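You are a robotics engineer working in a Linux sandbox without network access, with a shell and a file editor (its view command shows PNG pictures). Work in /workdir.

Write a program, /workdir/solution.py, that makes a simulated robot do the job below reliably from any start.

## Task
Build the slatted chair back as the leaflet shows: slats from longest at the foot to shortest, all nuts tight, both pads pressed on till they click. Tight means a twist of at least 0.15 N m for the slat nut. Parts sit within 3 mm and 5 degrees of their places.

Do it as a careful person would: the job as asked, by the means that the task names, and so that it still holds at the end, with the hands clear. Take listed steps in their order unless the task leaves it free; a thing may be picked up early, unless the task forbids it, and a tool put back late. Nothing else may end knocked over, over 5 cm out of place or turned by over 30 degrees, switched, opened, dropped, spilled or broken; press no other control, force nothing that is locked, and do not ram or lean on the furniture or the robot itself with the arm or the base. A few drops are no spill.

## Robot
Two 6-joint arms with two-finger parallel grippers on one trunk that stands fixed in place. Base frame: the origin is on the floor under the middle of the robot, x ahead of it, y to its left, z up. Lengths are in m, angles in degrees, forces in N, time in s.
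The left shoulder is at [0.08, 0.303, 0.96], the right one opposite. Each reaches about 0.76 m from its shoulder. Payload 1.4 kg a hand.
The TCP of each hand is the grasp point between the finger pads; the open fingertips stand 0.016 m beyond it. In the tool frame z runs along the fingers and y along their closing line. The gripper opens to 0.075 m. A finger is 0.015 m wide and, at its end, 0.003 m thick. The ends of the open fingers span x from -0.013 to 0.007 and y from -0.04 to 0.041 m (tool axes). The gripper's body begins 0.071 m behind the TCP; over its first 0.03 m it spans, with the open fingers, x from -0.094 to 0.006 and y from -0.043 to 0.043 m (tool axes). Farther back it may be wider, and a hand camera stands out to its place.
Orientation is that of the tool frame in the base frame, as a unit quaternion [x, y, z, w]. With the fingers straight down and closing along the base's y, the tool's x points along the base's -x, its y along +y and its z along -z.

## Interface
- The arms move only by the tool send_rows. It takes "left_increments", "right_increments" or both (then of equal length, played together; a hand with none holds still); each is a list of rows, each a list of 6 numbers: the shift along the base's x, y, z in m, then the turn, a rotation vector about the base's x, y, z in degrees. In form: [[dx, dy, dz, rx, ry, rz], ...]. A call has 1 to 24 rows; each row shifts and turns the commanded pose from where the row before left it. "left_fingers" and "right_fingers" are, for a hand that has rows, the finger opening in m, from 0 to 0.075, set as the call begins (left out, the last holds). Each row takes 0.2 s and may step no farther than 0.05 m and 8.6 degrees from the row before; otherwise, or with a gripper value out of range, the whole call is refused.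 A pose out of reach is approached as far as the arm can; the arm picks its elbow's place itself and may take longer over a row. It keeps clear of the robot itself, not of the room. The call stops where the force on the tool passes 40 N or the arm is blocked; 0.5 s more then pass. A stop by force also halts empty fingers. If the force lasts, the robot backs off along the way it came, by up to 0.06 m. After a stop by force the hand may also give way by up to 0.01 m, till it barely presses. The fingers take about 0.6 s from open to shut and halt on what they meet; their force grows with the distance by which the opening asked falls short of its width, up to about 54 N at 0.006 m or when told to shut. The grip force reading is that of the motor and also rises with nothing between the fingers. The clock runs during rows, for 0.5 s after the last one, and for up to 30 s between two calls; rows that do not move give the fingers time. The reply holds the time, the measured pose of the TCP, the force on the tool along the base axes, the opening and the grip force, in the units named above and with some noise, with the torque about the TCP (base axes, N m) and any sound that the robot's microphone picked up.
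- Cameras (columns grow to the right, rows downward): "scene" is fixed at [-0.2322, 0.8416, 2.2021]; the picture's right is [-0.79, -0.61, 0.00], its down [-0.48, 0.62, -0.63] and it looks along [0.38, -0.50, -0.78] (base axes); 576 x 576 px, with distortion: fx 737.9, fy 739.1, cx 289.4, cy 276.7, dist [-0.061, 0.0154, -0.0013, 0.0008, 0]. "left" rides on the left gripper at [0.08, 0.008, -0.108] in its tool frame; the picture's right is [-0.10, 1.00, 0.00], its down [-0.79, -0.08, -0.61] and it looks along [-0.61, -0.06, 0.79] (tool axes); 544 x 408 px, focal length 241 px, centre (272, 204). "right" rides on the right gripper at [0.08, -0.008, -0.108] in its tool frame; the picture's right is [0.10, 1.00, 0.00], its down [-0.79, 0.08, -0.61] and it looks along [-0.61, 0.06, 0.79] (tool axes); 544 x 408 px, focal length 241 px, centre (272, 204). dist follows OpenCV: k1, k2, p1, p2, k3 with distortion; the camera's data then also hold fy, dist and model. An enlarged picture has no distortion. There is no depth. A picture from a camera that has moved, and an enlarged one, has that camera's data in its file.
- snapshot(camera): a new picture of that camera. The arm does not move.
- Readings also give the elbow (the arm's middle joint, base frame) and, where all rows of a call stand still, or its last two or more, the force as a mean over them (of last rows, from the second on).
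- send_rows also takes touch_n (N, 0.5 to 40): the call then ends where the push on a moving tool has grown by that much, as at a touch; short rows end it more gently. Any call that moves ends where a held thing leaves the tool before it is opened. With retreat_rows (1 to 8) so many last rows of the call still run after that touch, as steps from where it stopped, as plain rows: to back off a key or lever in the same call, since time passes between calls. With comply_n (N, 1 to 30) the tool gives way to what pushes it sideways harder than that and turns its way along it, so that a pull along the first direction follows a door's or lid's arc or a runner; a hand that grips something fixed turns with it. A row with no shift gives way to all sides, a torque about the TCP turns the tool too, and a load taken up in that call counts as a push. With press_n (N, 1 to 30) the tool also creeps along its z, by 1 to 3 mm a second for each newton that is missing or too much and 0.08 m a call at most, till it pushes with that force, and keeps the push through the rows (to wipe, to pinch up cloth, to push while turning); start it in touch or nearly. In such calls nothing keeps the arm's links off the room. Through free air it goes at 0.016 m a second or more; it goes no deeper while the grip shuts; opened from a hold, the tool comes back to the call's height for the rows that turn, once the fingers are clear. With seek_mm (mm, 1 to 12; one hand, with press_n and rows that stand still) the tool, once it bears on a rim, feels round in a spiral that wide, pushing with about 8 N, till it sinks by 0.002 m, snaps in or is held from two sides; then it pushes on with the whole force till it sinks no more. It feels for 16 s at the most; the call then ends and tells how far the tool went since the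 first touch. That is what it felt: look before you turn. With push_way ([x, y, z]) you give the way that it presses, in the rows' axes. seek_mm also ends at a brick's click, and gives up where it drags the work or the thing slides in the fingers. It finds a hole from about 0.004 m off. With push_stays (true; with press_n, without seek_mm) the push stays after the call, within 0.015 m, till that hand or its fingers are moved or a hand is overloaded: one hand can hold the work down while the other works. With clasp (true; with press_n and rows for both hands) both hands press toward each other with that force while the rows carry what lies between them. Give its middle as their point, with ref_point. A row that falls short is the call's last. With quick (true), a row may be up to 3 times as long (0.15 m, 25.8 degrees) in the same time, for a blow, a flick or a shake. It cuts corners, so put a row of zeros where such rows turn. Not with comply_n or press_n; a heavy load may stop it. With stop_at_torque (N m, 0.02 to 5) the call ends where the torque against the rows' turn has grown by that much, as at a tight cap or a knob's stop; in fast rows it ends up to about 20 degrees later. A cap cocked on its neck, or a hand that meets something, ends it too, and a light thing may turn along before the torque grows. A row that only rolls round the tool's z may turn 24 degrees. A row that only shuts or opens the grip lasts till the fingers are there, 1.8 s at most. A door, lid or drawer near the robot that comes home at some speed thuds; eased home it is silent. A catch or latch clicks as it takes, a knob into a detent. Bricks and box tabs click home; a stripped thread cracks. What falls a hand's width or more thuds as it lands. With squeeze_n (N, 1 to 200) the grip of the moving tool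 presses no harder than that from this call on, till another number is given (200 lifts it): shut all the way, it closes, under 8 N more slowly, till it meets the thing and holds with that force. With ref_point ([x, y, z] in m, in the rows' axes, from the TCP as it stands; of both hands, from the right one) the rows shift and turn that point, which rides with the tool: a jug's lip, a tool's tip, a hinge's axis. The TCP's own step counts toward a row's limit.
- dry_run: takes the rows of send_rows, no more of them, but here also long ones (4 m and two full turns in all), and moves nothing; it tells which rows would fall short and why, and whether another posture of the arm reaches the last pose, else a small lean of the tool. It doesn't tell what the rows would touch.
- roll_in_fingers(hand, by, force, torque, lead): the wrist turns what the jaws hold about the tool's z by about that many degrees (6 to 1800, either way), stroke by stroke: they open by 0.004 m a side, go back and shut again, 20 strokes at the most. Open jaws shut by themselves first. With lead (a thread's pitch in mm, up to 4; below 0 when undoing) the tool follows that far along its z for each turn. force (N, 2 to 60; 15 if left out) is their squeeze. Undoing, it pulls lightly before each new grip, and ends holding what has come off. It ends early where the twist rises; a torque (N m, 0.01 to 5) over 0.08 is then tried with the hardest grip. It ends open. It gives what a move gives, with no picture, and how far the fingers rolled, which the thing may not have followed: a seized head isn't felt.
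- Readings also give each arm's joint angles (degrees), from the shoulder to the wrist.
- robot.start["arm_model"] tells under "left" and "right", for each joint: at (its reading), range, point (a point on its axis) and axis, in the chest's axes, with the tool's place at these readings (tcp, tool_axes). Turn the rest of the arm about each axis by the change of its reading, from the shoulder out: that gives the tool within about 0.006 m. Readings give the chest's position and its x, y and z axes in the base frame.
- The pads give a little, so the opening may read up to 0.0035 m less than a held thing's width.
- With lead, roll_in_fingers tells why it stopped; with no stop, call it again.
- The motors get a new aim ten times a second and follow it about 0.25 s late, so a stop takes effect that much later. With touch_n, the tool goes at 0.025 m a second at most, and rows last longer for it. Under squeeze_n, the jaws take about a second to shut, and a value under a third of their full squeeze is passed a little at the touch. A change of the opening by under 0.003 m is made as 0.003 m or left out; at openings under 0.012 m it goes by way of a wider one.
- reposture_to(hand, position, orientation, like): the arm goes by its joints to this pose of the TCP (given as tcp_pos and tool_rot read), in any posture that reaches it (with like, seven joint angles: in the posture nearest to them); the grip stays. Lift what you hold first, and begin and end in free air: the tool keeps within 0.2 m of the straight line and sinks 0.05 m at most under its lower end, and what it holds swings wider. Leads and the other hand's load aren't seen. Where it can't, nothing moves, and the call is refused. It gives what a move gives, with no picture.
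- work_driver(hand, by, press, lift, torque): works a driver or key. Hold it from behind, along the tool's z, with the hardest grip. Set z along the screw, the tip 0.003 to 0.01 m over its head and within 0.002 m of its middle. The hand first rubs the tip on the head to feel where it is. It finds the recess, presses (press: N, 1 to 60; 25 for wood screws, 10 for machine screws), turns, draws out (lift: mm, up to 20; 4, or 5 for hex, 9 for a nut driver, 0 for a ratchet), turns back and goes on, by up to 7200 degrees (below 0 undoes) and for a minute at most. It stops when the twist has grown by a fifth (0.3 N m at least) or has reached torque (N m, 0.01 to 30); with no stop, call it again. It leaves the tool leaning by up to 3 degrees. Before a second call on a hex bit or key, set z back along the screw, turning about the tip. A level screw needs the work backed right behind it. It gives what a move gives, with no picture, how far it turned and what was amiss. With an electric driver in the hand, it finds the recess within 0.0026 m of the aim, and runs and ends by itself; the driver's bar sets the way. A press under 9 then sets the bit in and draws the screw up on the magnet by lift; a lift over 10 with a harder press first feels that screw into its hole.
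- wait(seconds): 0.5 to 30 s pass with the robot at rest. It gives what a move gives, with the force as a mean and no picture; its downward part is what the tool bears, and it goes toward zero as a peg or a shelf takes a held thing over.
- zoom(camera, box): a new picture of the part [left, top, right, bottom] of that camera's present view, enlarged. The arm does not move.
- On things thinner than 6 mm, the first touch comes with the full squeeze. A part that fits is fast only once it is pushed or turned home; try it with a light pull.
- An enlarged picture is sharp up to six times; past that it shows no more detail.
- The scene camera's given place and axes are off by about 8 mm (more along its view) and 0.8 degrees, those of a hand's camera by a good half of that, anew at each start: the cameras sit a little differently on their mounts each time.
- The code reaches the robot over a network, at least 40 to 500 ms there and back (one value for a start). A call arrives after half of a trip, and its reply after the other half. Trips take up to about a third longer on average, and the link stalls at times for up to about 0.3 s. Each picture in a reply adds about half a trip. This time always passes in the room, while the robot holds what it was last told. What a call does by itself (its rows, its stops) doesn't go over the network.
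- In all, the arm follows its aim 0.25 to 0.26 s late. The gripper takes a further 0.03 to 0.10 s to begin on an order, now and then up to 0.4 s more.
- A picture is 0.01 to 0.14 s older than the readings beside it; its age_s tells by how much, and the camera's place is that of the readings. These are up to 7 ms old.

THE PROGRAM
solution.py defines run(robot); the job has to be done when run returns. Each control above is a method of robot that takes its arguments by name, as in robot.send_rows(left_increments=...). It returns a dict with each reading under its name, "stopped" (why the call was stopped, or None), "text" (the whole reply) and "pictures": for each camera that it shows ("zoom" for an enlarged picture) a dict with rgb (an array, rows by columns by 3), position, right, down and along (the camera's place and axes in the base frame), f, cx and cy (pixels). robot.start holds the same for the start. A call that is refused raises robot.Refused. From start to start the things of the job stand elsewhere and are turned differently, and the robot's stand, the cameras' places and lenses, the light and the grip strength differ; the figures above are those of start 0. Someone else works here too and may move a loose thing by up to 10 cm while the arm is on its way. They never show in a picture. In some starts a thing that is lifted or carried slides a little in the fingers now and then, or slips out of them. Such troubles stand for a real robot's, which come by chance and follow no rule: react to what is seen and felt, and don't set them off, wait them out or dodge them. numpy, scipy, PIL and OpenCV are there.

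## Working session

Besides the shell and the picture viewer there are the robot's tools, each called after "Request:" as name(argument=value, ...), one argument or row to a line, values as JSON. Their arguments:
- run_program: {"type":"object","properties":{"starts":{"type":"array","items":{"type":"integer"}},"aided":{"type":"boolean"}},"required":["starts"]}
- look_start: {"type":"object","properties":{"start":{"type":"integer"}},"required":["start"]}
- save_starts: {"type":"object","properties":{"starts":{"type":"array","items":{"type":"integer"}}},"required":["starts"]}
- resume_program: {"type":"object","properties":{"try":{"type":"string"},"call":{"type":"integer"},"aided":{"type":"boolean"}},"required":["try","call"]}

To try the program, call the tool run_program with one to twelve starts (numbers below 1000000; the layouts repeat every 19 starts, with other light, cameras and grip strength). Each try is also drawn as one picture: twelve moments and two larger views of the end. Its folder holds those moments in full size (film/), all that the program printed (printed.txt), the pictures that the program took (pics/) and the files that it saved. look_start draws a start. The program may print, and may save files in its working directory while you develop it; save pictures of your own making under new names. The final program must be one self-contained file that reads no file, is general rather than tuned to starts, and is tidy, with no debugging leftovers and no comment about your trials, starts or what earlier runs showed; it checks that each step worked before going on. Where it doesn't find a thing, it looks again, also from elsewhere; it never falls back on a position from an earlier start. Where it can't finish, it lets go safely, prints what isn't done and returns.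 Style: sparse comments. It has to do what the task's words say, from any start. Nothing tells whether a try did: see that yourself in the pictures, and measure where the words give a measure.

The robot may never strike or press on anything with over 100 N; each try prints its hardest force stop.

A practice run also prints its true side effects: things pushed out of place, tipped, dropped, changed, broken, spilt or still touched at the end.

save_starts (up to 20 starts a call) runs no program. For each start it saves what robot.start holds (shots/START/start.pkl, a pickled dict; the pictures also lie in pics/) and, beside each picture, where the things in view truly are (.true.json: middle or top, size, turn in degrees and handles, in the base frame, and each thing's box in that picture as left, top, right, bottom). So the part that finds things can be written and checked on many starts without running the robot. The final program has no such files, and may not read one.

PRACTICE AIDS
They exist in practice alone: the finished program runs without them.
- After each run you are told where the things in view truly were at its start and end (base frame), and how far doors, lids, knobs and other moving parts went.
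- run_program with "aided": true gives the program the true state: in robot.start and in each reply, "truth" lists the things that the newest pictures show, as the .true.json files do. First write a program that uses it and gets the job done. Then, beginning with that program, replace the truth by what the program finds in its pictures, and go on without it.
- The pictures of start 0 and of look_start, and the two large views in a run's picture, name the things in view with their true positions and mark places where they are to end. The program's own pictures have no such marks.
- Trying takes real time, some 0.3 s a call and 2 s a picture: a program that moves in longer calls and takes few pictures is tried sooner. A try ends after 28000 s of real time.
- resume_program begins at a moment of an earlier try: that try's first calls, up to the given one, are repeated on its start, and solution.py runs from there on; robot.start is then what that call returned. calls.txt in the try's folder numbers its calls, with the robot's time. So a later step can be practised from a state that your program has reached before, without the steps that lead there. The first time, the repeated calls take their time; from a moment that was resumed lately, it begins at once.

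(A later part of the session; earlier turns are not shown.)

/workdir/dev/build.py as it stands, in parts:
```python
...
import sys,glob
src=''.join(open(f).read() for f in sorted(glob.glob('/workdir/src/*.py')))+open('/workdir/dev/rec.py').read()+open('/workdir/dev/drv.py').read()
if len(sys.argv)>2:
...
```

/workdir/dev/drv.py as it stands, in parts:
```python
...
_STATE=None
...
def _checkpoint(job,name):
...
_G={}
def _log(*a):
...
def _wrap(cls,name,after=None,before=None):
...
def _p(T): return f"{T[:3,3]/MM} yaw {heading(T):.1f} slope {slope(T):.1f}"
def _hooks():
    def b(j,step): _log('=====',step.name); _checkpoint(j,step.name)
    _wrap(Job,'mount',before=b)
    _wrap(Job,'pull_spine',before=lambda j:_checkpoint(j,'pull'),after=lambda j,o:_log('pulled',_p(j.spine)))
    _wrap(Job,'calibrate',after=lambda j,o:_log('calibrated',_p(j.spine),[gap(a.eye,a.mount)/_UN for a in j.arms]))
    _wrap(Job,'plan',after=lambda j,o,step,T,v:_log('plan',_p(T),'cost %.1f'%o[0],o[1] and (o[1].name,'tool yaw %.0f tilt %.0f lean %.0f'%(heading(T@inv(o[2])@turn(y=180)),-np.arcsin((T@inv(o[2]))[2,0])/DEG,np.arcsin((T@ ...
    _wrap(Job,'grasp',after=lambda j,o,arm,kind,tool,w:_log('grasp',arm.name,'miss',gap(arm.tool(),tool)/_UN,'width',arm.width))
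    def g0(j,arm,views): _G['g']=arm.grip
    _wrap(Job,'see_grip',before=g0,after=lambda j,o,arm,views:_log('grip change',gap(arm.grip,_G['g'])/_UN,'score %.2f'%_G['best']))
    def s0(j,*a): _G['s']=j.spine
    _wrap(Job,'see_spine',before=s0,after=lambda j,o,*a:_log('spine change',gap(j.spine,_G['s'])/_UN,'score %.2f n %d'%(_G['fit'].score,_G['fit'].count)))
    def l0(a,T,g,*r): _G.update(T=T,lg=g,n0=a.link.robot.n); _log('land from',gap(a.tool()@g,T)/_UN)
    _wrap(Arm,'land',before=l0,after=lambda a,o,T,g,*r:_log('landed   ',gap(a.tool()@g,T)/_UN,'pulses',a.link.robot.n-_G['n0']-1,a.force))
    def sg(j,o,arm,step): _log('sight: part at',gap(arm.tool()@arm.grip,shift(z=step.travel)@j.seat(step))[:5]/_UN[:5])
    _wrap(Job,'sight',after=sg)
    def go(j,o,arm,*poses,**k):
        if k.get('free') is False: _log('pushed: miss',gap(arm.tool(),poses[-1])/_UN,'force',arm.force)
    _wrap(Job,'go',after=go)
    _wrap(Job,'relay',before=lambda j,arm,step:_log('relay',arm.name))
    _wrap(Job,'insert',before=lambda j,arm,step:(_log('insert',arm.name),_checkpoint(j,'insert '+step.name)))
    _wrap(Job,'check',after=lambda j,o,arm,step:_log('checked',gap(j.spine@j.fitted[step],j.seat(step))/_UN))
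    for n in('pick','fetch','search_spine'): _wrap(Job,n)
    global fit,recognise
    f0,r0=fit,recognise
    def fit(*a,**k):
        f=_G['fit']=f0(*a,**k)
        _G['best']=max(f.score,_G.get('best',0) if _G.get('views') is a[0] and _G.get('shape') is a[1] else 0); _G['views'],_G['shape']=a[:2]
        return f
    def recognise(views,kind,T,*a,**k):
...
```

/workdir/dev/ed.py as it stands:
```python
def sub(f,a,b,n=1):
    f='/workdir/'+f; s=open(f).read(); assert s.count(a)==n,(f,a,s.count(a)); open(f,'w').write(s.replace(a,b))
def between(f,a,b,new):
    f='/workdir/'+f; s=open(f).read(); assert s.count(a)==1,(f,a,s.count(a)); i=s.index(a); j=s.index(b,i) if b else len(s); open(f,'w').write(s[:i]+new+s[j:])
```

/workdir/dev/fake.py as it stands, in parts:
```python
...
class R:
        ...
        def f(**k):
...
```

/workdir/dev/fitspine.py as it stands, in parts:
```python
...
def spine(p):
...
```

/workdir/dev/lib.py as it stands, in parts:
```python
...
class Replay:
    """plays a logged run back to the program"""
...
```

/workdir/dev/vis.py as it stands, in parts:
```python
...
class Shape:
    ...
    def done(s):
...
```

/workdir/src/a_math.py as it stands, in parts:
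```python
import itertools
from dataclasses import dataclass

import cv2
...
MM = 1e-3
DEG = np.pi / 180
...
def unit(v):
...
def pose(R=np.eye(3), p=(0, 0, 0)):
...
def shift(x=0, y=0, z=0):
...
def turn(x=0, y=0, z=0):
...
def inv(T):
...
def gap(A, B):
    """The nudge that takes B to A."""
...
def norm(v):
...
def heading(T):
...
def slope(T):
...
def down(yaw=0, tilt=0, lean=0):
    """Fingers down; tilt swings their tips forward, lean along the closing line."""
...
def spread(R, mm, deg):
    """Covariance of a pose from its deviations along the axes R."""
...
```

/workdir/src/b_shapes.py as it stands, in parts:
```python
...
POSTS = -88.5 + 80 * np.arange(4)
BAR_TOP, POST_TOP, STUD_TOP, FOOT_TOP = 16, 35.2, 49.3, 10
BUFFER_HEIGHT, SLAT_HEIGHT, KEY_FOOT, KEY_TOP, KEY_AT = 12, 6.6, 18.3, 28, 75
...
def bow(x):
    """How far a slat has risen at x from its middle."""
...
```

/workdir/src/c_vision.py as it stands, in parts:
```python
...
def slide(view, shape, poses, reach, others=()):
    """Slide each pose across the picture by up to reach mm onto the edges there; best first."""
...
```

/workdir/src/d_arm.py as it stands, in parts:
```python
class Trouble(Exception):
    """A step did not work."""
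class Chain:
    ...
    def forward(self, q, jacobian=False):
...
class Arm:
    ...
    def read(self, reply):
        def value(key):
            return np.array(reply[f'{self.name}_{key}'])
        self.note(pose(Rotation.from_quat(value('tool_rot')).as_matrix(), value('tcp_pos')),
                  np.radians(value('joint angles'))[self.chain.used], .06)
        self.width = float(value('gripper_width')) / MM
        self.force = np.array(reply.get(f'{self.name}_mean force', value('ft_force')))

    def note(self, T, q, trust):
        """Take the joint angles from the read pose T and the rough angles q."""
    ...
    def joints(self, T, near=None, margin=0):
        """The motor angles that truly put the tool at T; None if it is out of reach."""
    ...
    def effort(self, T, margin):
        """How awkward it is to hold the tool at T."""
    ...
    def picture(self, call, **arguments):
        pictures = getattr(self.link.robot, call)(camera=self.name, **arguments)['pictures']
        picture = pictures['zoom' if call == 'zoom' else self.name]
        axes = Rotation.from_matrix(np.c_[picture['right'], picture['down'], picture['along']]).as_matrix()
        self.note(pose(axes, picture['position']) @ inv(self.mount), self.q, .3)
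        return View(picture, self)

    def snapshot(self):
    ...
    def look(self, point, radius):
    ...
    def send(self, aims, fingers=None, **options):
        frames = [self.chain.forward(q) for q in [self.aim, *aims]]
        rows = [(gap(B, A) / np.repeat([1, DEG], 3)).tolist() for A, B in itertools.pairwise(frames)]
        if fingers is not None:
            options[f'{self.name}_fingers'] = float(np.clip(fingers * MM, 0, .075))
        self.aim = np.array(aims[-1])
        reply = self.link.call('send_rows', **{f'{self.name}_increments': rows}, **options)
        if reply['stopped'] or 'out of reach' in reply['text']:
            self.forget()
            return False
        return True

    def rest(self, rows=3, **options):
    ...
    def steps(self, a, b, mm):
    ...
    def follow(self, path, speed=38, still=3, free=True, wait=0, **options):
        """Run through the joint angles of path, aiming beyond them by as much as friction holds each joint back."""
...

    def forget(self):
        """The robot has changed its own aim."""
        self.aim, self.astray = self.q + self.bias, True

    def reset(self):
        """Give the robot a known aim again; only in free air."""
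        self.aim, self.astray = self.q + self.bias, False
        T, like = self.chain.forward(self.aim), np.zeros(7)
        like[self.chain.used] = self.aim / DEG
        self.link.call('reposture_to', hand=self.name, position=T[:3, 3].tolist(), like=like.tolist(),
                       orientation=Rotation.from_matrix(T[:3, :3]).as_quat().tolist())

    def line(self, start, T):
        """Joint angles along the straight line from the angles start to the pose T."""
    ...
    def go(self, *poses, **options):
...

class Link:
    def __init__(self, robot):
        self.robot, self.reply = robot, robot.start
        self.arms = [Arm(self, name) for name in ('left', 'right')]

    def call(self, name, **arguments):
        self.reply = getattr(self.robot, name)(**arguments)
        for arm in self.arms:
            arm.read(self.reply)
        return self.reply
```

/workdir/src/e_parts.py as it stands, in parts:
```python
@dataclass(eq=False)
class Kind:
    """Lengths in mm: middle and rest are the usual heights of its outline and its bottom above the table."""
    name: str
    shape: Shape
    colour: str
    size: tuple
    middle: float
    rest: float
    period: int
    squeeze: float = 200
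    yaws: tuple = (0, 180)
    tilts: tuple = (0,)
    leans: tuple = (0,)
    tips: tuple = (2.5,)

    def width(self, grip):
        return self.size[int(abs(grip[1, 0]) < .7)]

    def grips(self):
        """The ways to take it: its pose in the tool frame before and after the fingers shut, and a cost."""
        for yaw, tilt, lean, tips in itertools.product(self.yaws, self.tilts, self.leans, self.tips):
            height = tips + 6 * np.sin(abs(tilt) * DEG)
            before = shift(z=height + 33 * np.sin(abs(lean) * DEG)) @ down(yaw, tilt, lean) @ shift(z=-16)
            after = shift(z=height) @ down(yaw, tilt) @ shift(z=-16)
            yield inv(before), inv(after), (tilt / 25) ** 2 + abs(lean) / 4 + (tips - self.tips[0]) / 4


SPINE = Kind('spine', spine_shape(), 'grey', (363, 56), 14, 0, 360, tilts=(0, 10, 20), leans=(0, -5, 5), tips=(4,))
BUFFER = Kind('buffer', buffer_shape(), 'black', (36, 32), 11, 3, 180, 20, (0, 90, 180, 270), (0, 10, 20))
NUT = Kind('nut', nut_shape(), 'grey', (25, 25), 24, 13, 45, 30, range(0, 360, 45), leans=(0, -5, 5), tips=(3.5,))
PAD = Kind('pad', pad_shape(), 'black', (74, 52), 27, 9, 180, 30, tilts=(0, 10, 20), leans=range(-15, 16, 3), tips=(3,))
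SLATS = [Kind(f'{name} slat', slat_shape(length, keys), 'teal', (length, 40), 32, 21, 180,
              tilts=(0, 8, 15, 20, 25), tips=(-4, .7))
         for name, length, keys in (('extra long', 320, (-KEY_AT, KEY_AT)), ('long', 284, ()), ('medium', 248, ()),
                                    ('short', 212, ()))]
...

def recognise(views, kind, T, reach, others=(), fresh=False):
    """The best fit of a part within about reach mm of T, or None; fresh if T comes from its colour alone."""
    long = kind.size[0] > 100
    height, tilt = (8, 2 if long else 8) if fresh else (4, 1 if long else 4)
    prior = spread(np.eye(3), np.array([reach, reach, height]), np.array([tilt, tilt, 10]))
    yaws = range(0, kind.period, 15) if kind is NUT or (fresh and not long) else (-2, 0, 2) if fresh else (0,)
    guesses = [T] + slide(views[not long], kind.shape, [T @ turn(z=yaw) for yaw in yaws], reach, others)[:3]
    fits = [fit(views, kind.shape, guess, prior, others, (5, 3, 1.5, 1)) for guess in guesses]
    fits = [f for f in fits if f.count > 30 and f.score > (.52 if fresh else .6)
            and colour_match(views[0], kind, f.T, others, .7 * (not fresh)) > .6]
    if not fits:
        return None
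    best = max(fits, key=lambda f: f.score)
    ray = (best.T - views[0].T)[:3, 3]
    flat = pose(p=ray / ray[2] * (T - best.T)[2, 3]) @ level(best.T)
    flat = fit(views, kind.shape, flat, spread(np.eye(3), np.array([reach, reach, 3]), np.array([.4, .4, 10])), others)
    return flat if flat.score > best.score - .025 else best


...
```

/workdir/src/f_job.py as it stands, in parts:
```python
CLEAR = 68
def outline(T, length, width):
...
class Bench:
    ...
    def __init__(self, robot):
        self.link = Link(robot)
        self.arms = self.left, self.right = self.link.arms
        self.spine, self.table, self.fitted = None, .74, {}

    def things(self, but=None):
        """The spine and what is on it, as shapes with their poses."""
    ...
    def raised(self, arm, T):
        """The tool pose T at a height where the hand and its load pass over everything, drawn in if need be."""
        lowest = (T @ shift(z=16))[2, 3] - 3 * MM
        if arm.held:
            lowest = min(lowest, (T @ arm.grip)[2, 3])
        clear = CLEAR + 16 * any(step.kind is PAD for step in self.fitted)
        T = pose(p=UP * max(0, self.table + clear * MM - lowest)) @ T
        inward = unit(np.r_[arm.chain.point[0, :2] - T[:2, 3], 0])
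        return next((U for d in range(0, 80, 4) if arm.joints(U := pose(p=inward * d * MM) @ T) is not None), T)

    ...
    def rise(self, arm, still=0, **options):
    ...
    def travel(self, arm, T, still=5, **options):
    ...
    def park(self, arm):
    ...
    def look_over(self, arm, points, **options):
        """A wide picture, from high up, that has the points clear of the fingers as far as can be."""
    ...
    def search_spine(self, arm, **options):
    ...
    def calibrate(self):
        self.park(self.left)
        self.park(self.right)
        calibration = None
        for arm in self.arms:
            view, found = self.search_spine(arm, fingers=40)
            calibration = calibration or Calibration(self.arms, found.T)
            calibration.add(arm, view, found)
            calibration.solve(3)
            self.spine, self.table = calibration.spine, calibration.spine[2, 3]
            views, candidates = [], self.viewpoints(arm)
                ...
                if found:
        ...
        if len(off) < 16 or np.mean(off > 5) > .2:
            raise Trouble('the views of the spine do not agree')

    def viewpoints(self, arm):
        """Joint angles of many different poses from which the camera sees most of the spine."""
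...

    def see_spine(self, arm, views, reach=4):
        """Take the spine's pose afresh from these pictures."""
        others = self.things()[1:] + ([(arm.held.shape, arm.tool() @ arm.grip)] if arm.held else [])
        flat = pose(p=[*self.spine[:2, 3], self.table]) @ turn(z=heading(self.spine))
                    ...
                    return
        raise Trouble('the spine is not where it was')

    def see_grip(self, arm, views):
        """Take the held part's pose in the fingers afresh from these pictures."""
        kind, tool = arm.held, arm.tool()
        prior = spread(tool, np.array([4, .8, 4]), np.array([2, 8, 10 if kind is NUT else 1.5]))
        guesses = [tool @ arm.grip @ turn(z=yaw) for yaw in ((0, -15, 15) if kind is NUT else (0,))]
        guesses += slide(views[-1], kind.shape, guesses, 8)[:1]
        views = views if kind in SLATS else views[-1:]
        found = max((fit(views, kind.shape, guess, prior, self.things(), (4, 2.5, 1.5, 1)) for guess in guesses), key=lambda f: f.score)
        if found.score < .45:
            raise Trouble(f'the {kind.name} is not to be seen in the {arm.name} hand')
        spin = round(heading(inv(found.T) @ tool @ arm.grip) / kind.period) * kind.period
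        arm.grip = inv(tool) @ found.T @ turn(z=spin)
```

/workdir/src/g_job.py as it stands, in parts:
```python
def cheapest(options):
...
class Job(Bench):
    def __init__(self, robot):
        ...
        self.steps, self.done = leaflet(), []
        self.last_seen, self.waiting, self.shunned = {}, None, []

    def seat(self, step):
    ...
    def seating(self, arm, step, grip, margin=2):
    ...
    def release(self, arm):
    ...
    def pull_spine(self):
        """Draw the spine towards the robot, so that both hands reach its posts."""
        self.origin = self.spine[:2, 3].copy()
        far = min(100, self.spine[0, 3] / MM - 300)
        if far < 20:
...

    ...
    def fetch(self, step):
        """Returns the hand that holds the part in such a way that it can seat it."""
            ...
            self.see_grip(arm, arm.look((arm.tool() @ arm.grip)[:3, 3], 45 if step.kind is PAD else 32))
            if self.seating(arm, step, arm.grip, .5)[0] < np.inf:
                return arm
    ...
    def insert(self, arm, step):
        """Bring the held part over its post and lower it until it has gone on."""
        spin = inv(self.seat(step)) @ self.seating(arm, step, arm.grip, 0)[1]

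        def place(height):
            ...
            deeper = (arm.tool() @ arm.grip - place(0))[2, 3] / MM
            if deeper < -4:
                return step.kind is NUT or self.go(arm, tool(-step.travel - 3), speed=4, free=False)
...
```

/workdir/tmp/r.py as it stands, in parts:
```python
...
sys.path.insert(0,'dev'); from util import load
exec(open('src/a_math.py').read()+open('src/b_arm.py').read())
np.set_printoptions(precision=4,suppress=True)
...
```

```bash
cd /workdir; python3 - <<'E'
exec(open('/workdir/dev/ed.py').read())
e='src/e_parts.py'; g='src/g_job.py'; d='src/d_arm.py'; f='src/f_job.py'
between(e,'@dataclass(eq=False)\nclass Step','def recognise','''@dataclass(eq=False)
class Step:
    """One part and its seat on the spine, or on the part of the step base.

    The part meets its post travel mm above the seat and, until it is fastened, stands proud mm above it.
    rests are places on the spine where it can wait for a new grip.
    """
    name: str
    kind: Kind
    seat: np.ndarray
    travel: float
    rests: list
    proud: float = 0
    base: 'Step' = None


def leaflet():
    slat, nut, pad = BAR_TOP + BUFFER_HEIGHT, BAR_TOP + BUFFER_HEIGHT + SLAT_HEIGHT + 1, KEY_FOOT + 1

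    def on_slats(out, rise):
        incline = (bow(out + 20) - bow(out - 20)) / 40 / DEG
        return [shift(x, 0, slat + SLAT_HEIGHT) @ turn(z=90 * way) @ shift(out, 0, rise) @ turn(y=-incline)
                for x in POSTS[1:] for way in (-1, 1)]
    on_bar = [shift(x + 40, 0, BAR_TOP) @ turn(z=yaw) for x in POSTS[:3] for yaw in (0, 90)]
    on_foot = [shift(-161, 0, FOOT_TOP) @ turn(z=90)]
    buffers = [Step(f'buffer {k + 1}', BUFFER, shift(x, 0, BAR_TOP), POST_TOP - BAR_TOP, on_bar) for k, x in enumerate(POSTS)]
    slats = [Step(kind.name, kind, shift(x, 0, slat) @ turn(z=90), POST_TOP - slat, on_foot) for kind, x in zip(SLATS, POSTS)]
    nuts = [Step(f'nut {k + 1}', NUT, shift(x, 0, nut), STUD_TOP - nut, on_slats(36, .2), 6) for k, x in enumerate(POSTS)]
    pads = [Step(f'pad {k + 1}', PAD, shift(x, 0, pad), KEY_TOP - pad, on_slats(57, 2.8), 2, slats[0])
            for k, x in enumerate((KEY_AT, -KEY_AT))]
    return buffers + slats + nuts + pads


''')
sub(d,'''        self.aim = np.array(aims[-1])
        reply = self.link.call('send_rows', **{f'{self.name}_increments': rows}, **options)
''','''        reply = self.link.call('send_rows', **{f'{self.name}_increments': rows}, **options)
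        self.aim = np.array(aims[-1])
''')
sub(d,'''        self.aim, self.astray = self.q + self.bias, False
        T, like = self.chain.forward(self.aim), np.zeros(7)
        like[self.chain.used] = self.aim / DEG
''','''        aim, like = self.q + self.bias, np.zeros(7)
        T, like[self.chain.used] = self.chain.forward(aim), aim / DEG
''')
sub(d,'''orientation=Rotation.from_matrix(T[:3, :3]).as_quat().tolist())
''','''orientation=Rotation.from_matrix(T[:3, :3]).as_quat().tolist())
        self.aim, self.astray = aim, False
''')
sub(d,'''        self.force = np.array(reply.get(f'{self.name}_mean force', value('ft_force')))
''','''        self.force = np.array(reply.get(f'{self.name}_mean force', value('ft_force')))
        self.torque = value('torque')[2]
''')
between(d,'\n\nclass Link:',None,'''
    def press(self, newtons, until_click=False):
        """Push straight down, harder and harder, until the hand bears with this force."""
        clicks = self.link.clicks
        while self.force[2] < newtons and not (until_click and self.link.clicks > clicks):
            deeper = self.joints(shift(z=-np.clip(newtons - self.force[2], 4, 9)) @ self.tool(self.aim), self.aim)
            if deeper is None or (self.tool() - self.tool(deeper))[2, 3] > .12:
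                return
            if not self.send(self.steps(self.aim, deeper, 4.6) + [deeper] * 2):
                raise Trouble(f'the {self.name} arm was stopped while it pressed')


class Link:
    def __init__(self, robot):
        self.robot, self.reply, self.clicks = robot, robot.start, 0
        self.arms = [Arm(self, name) for name in ('left', 'right')]

    def ask(self, name, **arguments):
        try:
            reply = getattr(self.robot, name)(**arguments)
        except self.robot.Refused as refusal:
            raise Trouble(f'the robot refused: {refusal}') from refusal
        self.clicks += len(re.findall('heard:.*(snap|click)', reply['text']))
        return reply

    def call(self, name, **arguments):
        self.reply = self.ask(name, **arguments)
        for arm in self.arms:
            arm.read(self.reply)
        return self.reply
''')
sub(d,"getattr(self.link.robot, call)(camera=self.name, **arguments)['pictures']","self.link.ask(call, camera=self.name, **arguments)['pictures']")
sub('src/a_math.py','import itertools\n','import itertools\nimport re\n')
between(f,'    def see_grip(',None,'''    def see_grip(self, arm, views):
        """Take the held part's pose in the fingers afresh from these pictures."""
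        kind, tool = arm.held, arm.tool()
        views = views if kind in SLATS else views[-1:]
        prior = spread(tool, np.array([4, .8, 4]), np.array([2, 8, 10 if kind is NUT else 1.5]))
        fits = []
        for reach, swings in ((8, (0,)), (22, range(-36, 37, 6))):
            guesses = [tool @ turn(y=swing) @ arm.grip @ turn(z=yaw) for swing in swings
                       for yaw in ((0, -15, 15) if kind is NUT else (0,))]
            guesses = guesses[:3] + slide(views[-1], kind.shape, guesses, reach)[:reach // 5]
            fits += [fit(views, kind.shape, guess, prior, self.things(), (4, 2.5, 1.5, 1)) for guess in guesses]
            found = max(fits, key=lambda f: f.score)
            if found.score > .68:
                break
        if found.score < .5:
            raise Trouble(f'the {kind.name} is not to be seen in the {arm.name} hand')
        spin = round(heading(inv(found.T) @ tool @ arm.grip) / kind.period) * kind.period
        arm.grip = inv(tool) @ found.T @ turn(z=spin)
''')
sub(f,"        raise Trouble('the spine is not where it was')","        self.lost = True\n        raise Trouble('the spine is not where it was')")
sub(f,"self.spine, self.table, self.fitted = None, .74, {}","self.spine, self.table, self.fitted, self.lost = None, .74, {}, False")
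sub(g,"            if self.seating(arm, step, arm.grip, .5)[0] < np.inf:","            if self.seating(arm, step, arm.grip, .5 + min(self.failures, 2))[0] < np.inf:")
sub(g,"self.last_seen, self.waiting, self.shunned = {}, None, []","self.last_seen, self.waiting, self.shunned, self.failures = {}, None, [], 0")
sub(g,'''        spin = inv(self.seat(step)) @ self.seating(arm, step, arm.grip, 0)[1]
''','''        spin = inv(self.seat(step)) @ self.seating(arm, step, arm.grip, .5)[1]
''')
between(g,'            if deeper < -4:',None,'''            if deeper < -3.3:
                break
        else:
            raise Trouble(f'the {step.kind.name} does not go on')
        if not step.proud:
            self.go(arm, tool(-step.travel - 3), speed=4, free=False)

    def check(self, arm, step, proud=0):
        """Look whether the part sits at its seat, or so many mm above it."""
        self.fitted[step] = inv(self.spine) @ self.seat(step) @ shift(z=proud)
        try:
            views = arm.look((self.seat(step) @ shift(z=6))[:3, 3], 45 if step.kind is PAD else 32)
            self.see_spine(arm, views)
        finally:
            place = self.spine @ self.fitted.pop(step)
        found = recognise(views, step.kind, place, 3, self.things())
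        if not found:
            raise Trouble(f'the {step.kind.name} is not on its seat')
        off, ray = (found.T - place)[:3, 3], unit((place - views[0].T)[:3, 3])
        depth = off @ ray
        if abs(depth) > 10 * MM or norm(off - depth * ray) > 2.3 * MM or slope(inv(place) @ found.T) > 4.5:
            self.waiting = inv(self.spine) @ found.T
            raise Trouble(f'the {step.kind.name} does not sit well')
        self.fitted[step] = inv(self.spine) @ pose(p=-depth * ray) @ found.T

    def at_nut(self, step, yaw, lift=0):
        return pose(p=self.seat(step)[:3, 3]) @ shift(z=7 + lift) @ down(yaw) @ shift(z=-16)

    def stroke(self, step):
        """The hand that turns the nut farthest in one go, and the yaws that it passes."""
        options = []
        for arm in self.arms:
            def reached(yaw):
                return all(arm.joints(self.at_nut(step, yaw, lift), margin=3) is not None for lift in (0, 12))
            x, y = self.seat(step)[:2, 3] - arm.chain.point[0, :2]
            for fine, yaws in itertools.groupby(np.arctan2(y, x) / DEG + np.arange(120, -121, -12), reached):
                yaws = np.array(list(yaws))
                if fine and len(yaws) > 5:
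                    options.append((10 * norm((arm.tool() - self.seat(step))[:2, 3]) - len(yaws), arm, yaws))
        if not options:
            raise Trouble('no hand can turn the nut')
        return cheapest(options)[1:]

    def twist(self, arm, step, start, angles, **options):
        """Turn the hand clockwise round the stud by these angles from the pose start; False if it ends early."""
        axis, path = pose(p=self.seat(step)[:3, 3]), [arm.q]
        for angle in angles:
            q = arm.joints(axis @ shift(z=-angle / 250) @ turn(z=-angle) @ inv(axis) @ start, path[-1])
            path += [] if q is None else [q]
        return len(path) > 1 and arm.follow(path[1:], free=False, **options)

    def feels_tight(self, arm, step, idle):
        start = arm.tool()
        for angle in range(3, 37, 3):
            if not self.twist(arm, step, start, [angle], still=2) or (angle > 9 and arm.torque < idle + .07):
                return False
            if arm.torque > idle + .3:
                return True
        return False

    def tighten(self, step):
        """Screw the nut down stroke by stroke, until the wrist feels that it is tight."""
        (arm, yaws), idle, away = self.stroke(step), [.05], True
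        for count in range(24):
            if away:
                self.travel(arm, self.at_nut(step, yaws[0]), fingers=38)
                self.see_spine(arm, [arm.snapshot()])
                self.go(arm, self.at_nut(step, yaws[0], 18), still=0)
                self.go(arm, self.at_nut(step, yaws[0]), speed=8)
            elif count % 3 == 0:
                self.see_spine(arm, [arm.snapshot()])
            arm.rest(1, fingers=0, squeeze_n=42)
            if not 21 < arm.width < 28:
                raise Trouble('the fingers did not close on the nut')
            away = not self.twist(arm, step, arm.tool(), yaws[0] - yaws[1:], speed=66, still=0, quick=True, stop_at_torque=.38)
            if away:
                tight = self.feels_tight(arm, step, np.median(idle))
                self.release(arm)
                if tight:
                    return self.check(arm, step)
            else:
                idle.append(arm.torque)
                back = [self.at_nut(step, yaws[0] - turned, lift) for turned, lift in ((25, 11), (0, 9), (0, 6), (0, 3), (0, 0))]
                self.go(arm, shift(z=11) @ arm.tool(), *back, fingers=38, wait=2, speed=110, still=2, quick=True)
        raise Trouble('the nut does not get tight')

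    def touch(self, arm, point):
        """Set the shut fingertips on a point, coming from just above it."""
        poses = [(abs(yaw) / 45 + (tilt / 10) ** 2, pose(p=point) @ down(yaw, tilt) @ shift(z=-16))
                 for yaw in range(-40, 41, 10) for tilt in (0, 5, 10)]
        cost, T, *_ = cheapest((cost + arm.effort(T, 2) + arm.effort(shift(z=-45) @ T, 0), T) for cost, T in poses)
        if cost == np.inf:
            raise Trouble(f'the {arm.name} hand does not reach')
        return T

    def click(self, step):
        """Press the pad home with the left hand while the right one keeps the spine from tipping."""
        side = np.sign((inv(self.spine) @ self.seat(step))[1, 3])
        clicks, spots = self.link.clicks, [shift(POSTS[2] + 40, -12 * side, BAR_TOP), self.fitted[step] @ shift(z=29)]
        for arm, spot, newtons in zip((self.right, self.left), spots, (18, 34)):
            if arm is self.right:
                self.travel(arm, self.touch(arm, (self.spine @ spot)[:3, 3]), fingers=0)
            else:
                self.go(arm, self.raised(arm, self.touch(arm, (self.spine @ spot)[:3, 3])), fingers=0, still=5)
            self.see_spine(arm, [arm.snapshot()])
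            tool = self.touch(arm, (self.spine @ spot)[:3, 3])
            self.go(arm, shift(z=13) @ tool)
            self.go(arm, shift(z=-3) @ tool, speed=5, free=False)
            arm.press(newtons, until_click=arm is self.left)
        self.rise(self.left, still=4, fingers=70)
        self.rise(self.right)
        if self.link.clicks == clicks:
            self.waiting = self.fitted.pop(step)
            raise Trouble('the pad does not click')
        self.check(self.left, step)

    def mount(self, step):
        if step not in self.fitted:
            arm = self.fetch(step)
            self.insert(arm, step)
            self.release(arm)
            self.check(arm, step, step.proud)
        if step.kind is NUT:
            self.tighten(step)
        if step.kind is PAD:
            self.click(step)
        self.done.append(step)

    def recover(self):
        """Get both hands clear and, if the spine was lost from sight, find it again."""
        for arm in self.arms:
            self.rise(arm) if arm.held else self.release(arm)
        if self.lost:
            arm = min(self.arms, key=lambda arm: (bool(arm.held), -arm.side * self.spine[1, 3]))
            self.lost = False
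            try:
                self.see_spine(arm, [self.look_over(arm, outline(self.spine, 400, 130))], 10)
            except Trouble:
                self.spine = self.search_spine(arm)[1].T
                self.lost = False

    def attempt(self, action, *arguments):
        for self.failures in range(7):
            try:
                if self.failures:
                    self.recover()
                return action(*arguments)
            except Trouble as trouble:
                print(f'Trying again: {trouble}.')
        raise Trouble('it went wrong too often')

    def build(self):
        self.attempt(self.calibrate)
        self.attempt(self.pull_spine)
        for step in self.steps:
            self.attempt(self.mount, step)
''')
sub('dev/drv.py',"    _wrap(Job,'check',after=lambda j,o,arm,step:_log('checked',gap(j.spine@j.fitted[step],j.seat(step))/_UN))",
"""    _wrap(Job,'check',after=lambda j,o,arm,step,*a:_log('checked',gap(j.spine@j.fitted[step],j.seat(step))/_UN))
    def tw(j,o,arm,step,start,angles,**k): _log('twist',arm.name,o,'by %.0f'%((heading(start@inv(arm.tool()))+20)%360-20),'w %.1f'%arm.width,'from',(start-j.at_nut(step,0))[:3,3]/MM,'T',arm.torque,arm.force,_true(j,step,'nut'))
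    _wrap(Job,'twist',after=tw)
    _wrap(Job,'tighten',before=lambda j,step:_checkpoint(j,'tighten '+step.name)); _wrap(Job,'click',before=lambda j,step:_checkpoint(j,'click '+step.name))
    _wrap(Arm,'press',after=lambda a,o,n,**k:_log('pressed',a.name,a.force,'clicks',a.link.clicks,'deep %.0f'%((a.tool()-a.tool(a.aim))[2,3]/MM)))
    _wrap(Job,'recover',before=lambda j:(_log('recover'),_checkpoint(j,'recover')))
    def ask(l,r,name,**k):
        t=[x[:110] for x in r['text'].split('\\n') if x.startswith(('heard','stopped')) or 'out of reach' in x]
        if t: _log('   !',t)
    _wrap(Link,'ask',after=ask)""")
sub('dev/drv.py',"def _hooks():","""def _true(j,step,word):
    T=j.link.reply.get('truth',[]); p=j.seat(step)[:2,3]+[.02,0]
    return [(t['centre'][2],t['yaw']) for t in T if (word in t['name'] and norm(t['centre'][:2]-p)<.035) or 'spine' in t['name']]
def _hooks():""")
sub('dev/drv.py',"    def s0(j,*a): _G['s']=j.spine","    def s0(j,*a,**k): _G['s']=j.spine")
E
cat > dev/e18.py <<'E'
def _touchtest(job):
    for arm in job.arms:
        x=POSTS[0]+30 if arm is job.left else POSTS[2]+30
        T=job.touch(arm,(job.spine@shift(x,8,BAR_TOP))[:3,3]); job.travel(arm,T,fingers=0); job.see_spine(arm,[arm.snapshot()])
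        T=job.touch(arm,(job.spine@shift(x,8,BAR_TOP))[:3,3]); job.go(arm,shift(z=13)@T); job.go(arm,shift(z=-3)@T,speed=5,free=False)
        before=(inv(job.spine)@arm.tool()@shift(z=16))[:3,3]/MM
        v=arm.look((job.spine@shift(x-20,0,25))[:3,3],40); f=fit(v,SPINE.shape,job.spine,spread(np.eye(3),6,1),(),(5,3,1.5,1))
        _log('TOUCH',arm.name,'tips by last look',before,'by this look',(inv(f.T)@arm.tool()@shift(z=16))[:3,3]/MM,'F',arm.force,'%.2f'%f.score,'eye',gap(arm.eye,arm.mount)[:3]/MM,'mount',arm.errors[Arm.MOUNT][:3]/MM)
        job.rise(arm)
@_guard
def run(job):
    if not hasattr(job,'origin'):
        job.attempt(job.calibrate); job.attempt(job.pull_spine); _touchtest(job)
    for step in job.steps:
        if step not in job.done: job.attempt(job.mount,step)
    for arm in job.arms: job.park(arm)
E
cat dev/fake.py | head -30; python3 dev/build.py dev/e18.py
```

```text
import pickle,numpy as np,runpy,os,sys
os.chdir('/workdir/tmp'); G=runpy.run_path('/workdir/solution.py'); globals().update({k:G[k] for k in 'Chain pose nudge Rotation DEG'.split()})
class R:
    class Refused(Exception): pass
    start=pickle.load(open('/workdir/shots/12/start.pkl','rb'))
    def __init__(s):
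        s.ch={h:Chain(s.start,h) for h in('left','right')}; s.q={h:c.at.copy() for h,c in s.ch.items()}; s.t=0
    def __getattr__(s,n):
        def f(**k):
            out={**s.start}
            for h,c in s.ch.items():
                r=np.array(k.get(h+'_increments',[[0]*6]),float); assert 1<=len(r)<=24
                assert np.linalg.norm(r[:,:3],axis=1).max()<=.05 and np.linalg.norm(r[:,3:],axis=1).max()<=8.6,r
                T=c.forward(s.q[h]); s.t+=.1*len(r)
                if n=='reposture_to' and k['hand']==h: T=pose(Rotation.from_quat(k['orientation']).as_matrix(),k['position'])
                for row in r:
                    T=nudge(T,row*np.repeat([1,DEG],3)); s.q[h]=c.solve(T,s.q[h]); assert s.q[h] is not None,T
                out.update({h+'_tcp_pos':T[:3,3],h+'_tool_rot':Rotation.from_matrix(T[:3,:3]).as_quat(),h+'_joint angles':np.insert(s.q[h]/DEG,2,0),'time':round(s.t,1)})
            return out
        return f
G['run'](R())
```

```bash
cd /workdir; python3 - <<'E'
exec(open('/workdir/dev/ed.py').read())
e='src/e_parts.py'; g='src/g_job.py'; d='src/d_arm.py'; f='src/f_job.py'
sub(d,'''            self.forget()
            return False''','''            self.aim, self.astray = self.q + self.bias * ('now the measured one' not in reply['text']), True
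            return False''')
between(d,'    def forget(self)','    def reset(','')
sub(f,"clear = CLEAR + 16 * any","clear = CLEAR + 26 * any")
sub(f,"    def see_spine(self, arm, views, reach=4):","    def see_spine(self, arm, views, reach=4, loose=()):")
sub(f,"others = self.things()[1:] + ([(arm.held.shape","others = self.things()[1:] + list(loose) + ([(arm.held.shape")
sub(f,'''        calibration = None
        for arm in self.arms:
''','''        calibration = None
        for arm in self.arms:
            arm.errors = Arm.USUAL.copy()
''')
sub(f,'''            raise Trouble('the views of the spine do not agree')
''','''            raise Trouble('the views of the spine do not agree')
        self.origin = self.spine[:2, 3].copy()
''')
sub(f,"self.spine, self.table, self.fitted, self.lost = None, .74, {}, False","self.spine, self.origin, self.table, self.fitted, self.lost = None, None, .74, {}, False")
sub(g,'''        self.origin = self.spine[:2, 3].copy()
''','')
between(g,'    def check(','    def at_nut','''    def check(self, arm, step, proud=0):
        """Look whether the part sits at its seat, or so many mm above it."""
        views = arm.look((self.seat(step) @ shift(z=6))[:3, 3], 45 if step.kind is PAD else 32)
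        self.see_spine(arm, views, loose=[(step.kind.shape, self.seat(step) @ shift(z=proud))])
        place = self.seat(step) @ shift(z=proud)
        found = recognise(views, step.kind, place, 3, self.things(but=step))
        if not found:
            raise Trouble(f'the {step.kind.name} is not on its seat')
        off, ray = (found.T - place)[:3, 3], unit((place - views[0].T)[:3, 3])
        depth = off @ ray
        if abs(depth) > 10 * MM or norm(off - depth * ray) > 2.3 * MM or slope(inv(place) @ found.T) > 4.5:
            self.waiting = None if step in self.fitted else inv(self.spine) @ found.T
            raise Trouble(f'the {step.kind.name} does not sit well')
        self.fitted[step] = inv(self.spine) @ pose(p=-depth * ray) @ found.T

''')
between(g,'    def touch(','    def mount(','''    def pointing(self, arm, spot):
        """The tool pose that sets the shut fingertips on a spot of the assembly."""
        options = []
        for yaw, tilt in itertools.product(range(-40, 41, 10), (0, 5, 10)):
            T = pose(p=(self.spine @ spot)[:3, 3]) @ down(yaw, tilt) @ shift(z=-16)
            options.append((abs(yaw) / 45 + (tilt / 10) ** 2 + arm.effort(T, 2) + arm.effort(shift(z=-45) @ T, 0), T))
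        cost, T = cheapest(options)
        if cost == np.inf:
            raise Trouble(f'the {arm.name} hand does not reach')
        return T

    def touch(self, arm, spot):
        self.see_spine(arm, [arm.snapshot()])
        self.go(arm, shift(z=13) @ self.pointing(arm, spot))
        self.go(arm, shift(z=-3) @ self.pointing(arm, spot), speed=5, free=False)

    def click(self, step):
        """Press the pad home with the left hand while the right one keeps the spine from tipping."""
        pad = self.fitted[step] @ shift(z=29)
        bar = shift(POSTS[2] + 40, -12 * np.sign(pad[1, 3]), BAR_TOP)
        self.travel(self.right, self.pointing(self.right, bar), fingers=0)
        self.touch(self.right, bar)
        self.right.press(18)
        self.go(self.left, shift(z=28) @ self.pointing(self.left, pad), fingers=0, still=5)
        self.touch(self.left, pad)
        self.left.press(34, until_click=True)
        self.go(self.left, shift(z=22) @ self.pointing(self.left, pad), still=0)
        self.rise(self.right)
        if not self.link.clicks:
            raise Trouble('the pad does not click')

''')
sub(g,"        if step.kind is PAD:\n            self.click(step)","        if step.kind is PAD and not self.link.clicks:\n            self.click(step)")
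sub(g,"            self.insert(arm, step)\n","            self.link.clicks = 0\n            self.insert(arm, step)\n")
sub(d,'''        clicks = self.link.clicks
        while self.force[2] < newtons and not (until_click and self.link.clicks > clicks):''','''        while self.force[2] < newtons and not (until_click and self.link.clicks):''')
sub('dev/drv.py',"_wrap(Job,'see_spine',before=s0,after=lambda j,o,*a:","_wrap(Job,'see_spine',before=s0,after=lambda j,o,*a,**k:")
sub('dev/e18.py',"""        T=job.touch(arm,(job.spine@shift(x,8,BAR_TOP))[:3,3]); job.travel(arm,T,fingers=0); job.see_spine(arm,[arm.snapshot()])
        T=job.touch(arm,(job.spine@shift(x,8,BAR_TOP))[:3,3]); job.go(arm,shift(z=13)@T); job.go(arm,shift(z=-3)@T,speed=5,free=False)
""","""        job.travel(arm,job.pointing(arm,shift(x,8,BAR_TOP)),fingers=0); job.touch(arm,shift(x,8,BAR_TOP))
""")
sub('dev/e18.py',"""    if not hasattr(job,'origin'):
        job.attempt(job.calibrate); job.attempt(job.pull_spine); _touchtest(job)
""","""    if job.origin is None: job.attempt(job.calibrate)
    if not _STATE or _STATE['name']=='pull':
        job.attempt(job.pull_spine); job.attempt(_touchtest,job)
""")
E
grep -n "forget" src/*.py; python3 dev/build.py dev/e18.py 28_12 "released"; cat > tmp/t.py <<'E'
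exec(open('/workdir/dev/lib.py').read())
G={}; os.chdir('/workdir/tmp'); exec(open('/workdir/solution.py').read(),G)
r=Replay('29_12'); job=G['_make'](r)
s=job.steps[12]; job.fitted[s]=inv(job.spine)@job.seat(s)
for st in job.steps[8:12]: print(job.stroke(st)[0].name, job.stroke(st)[1][[0,-1]])
print(job.pointing(job.left,job.fitted[s]@shift(z=29))[:3,3], job.pointing(job.left,inv(job.spine)@job.seat(job.steps[13])@shift(z=29))[:3,3])
E
python3 tmp/t.py; python3 dev/build.py dev/e18.py
```

```text
resume 028_start12 call 611
right [159.1 -56.9]
right [162.98 -65.02]
right [151.81 -76.19]
right [ 136.95 -103.05]
[0.39 0.01 0.83] [0.24 0.02 0.84]
```

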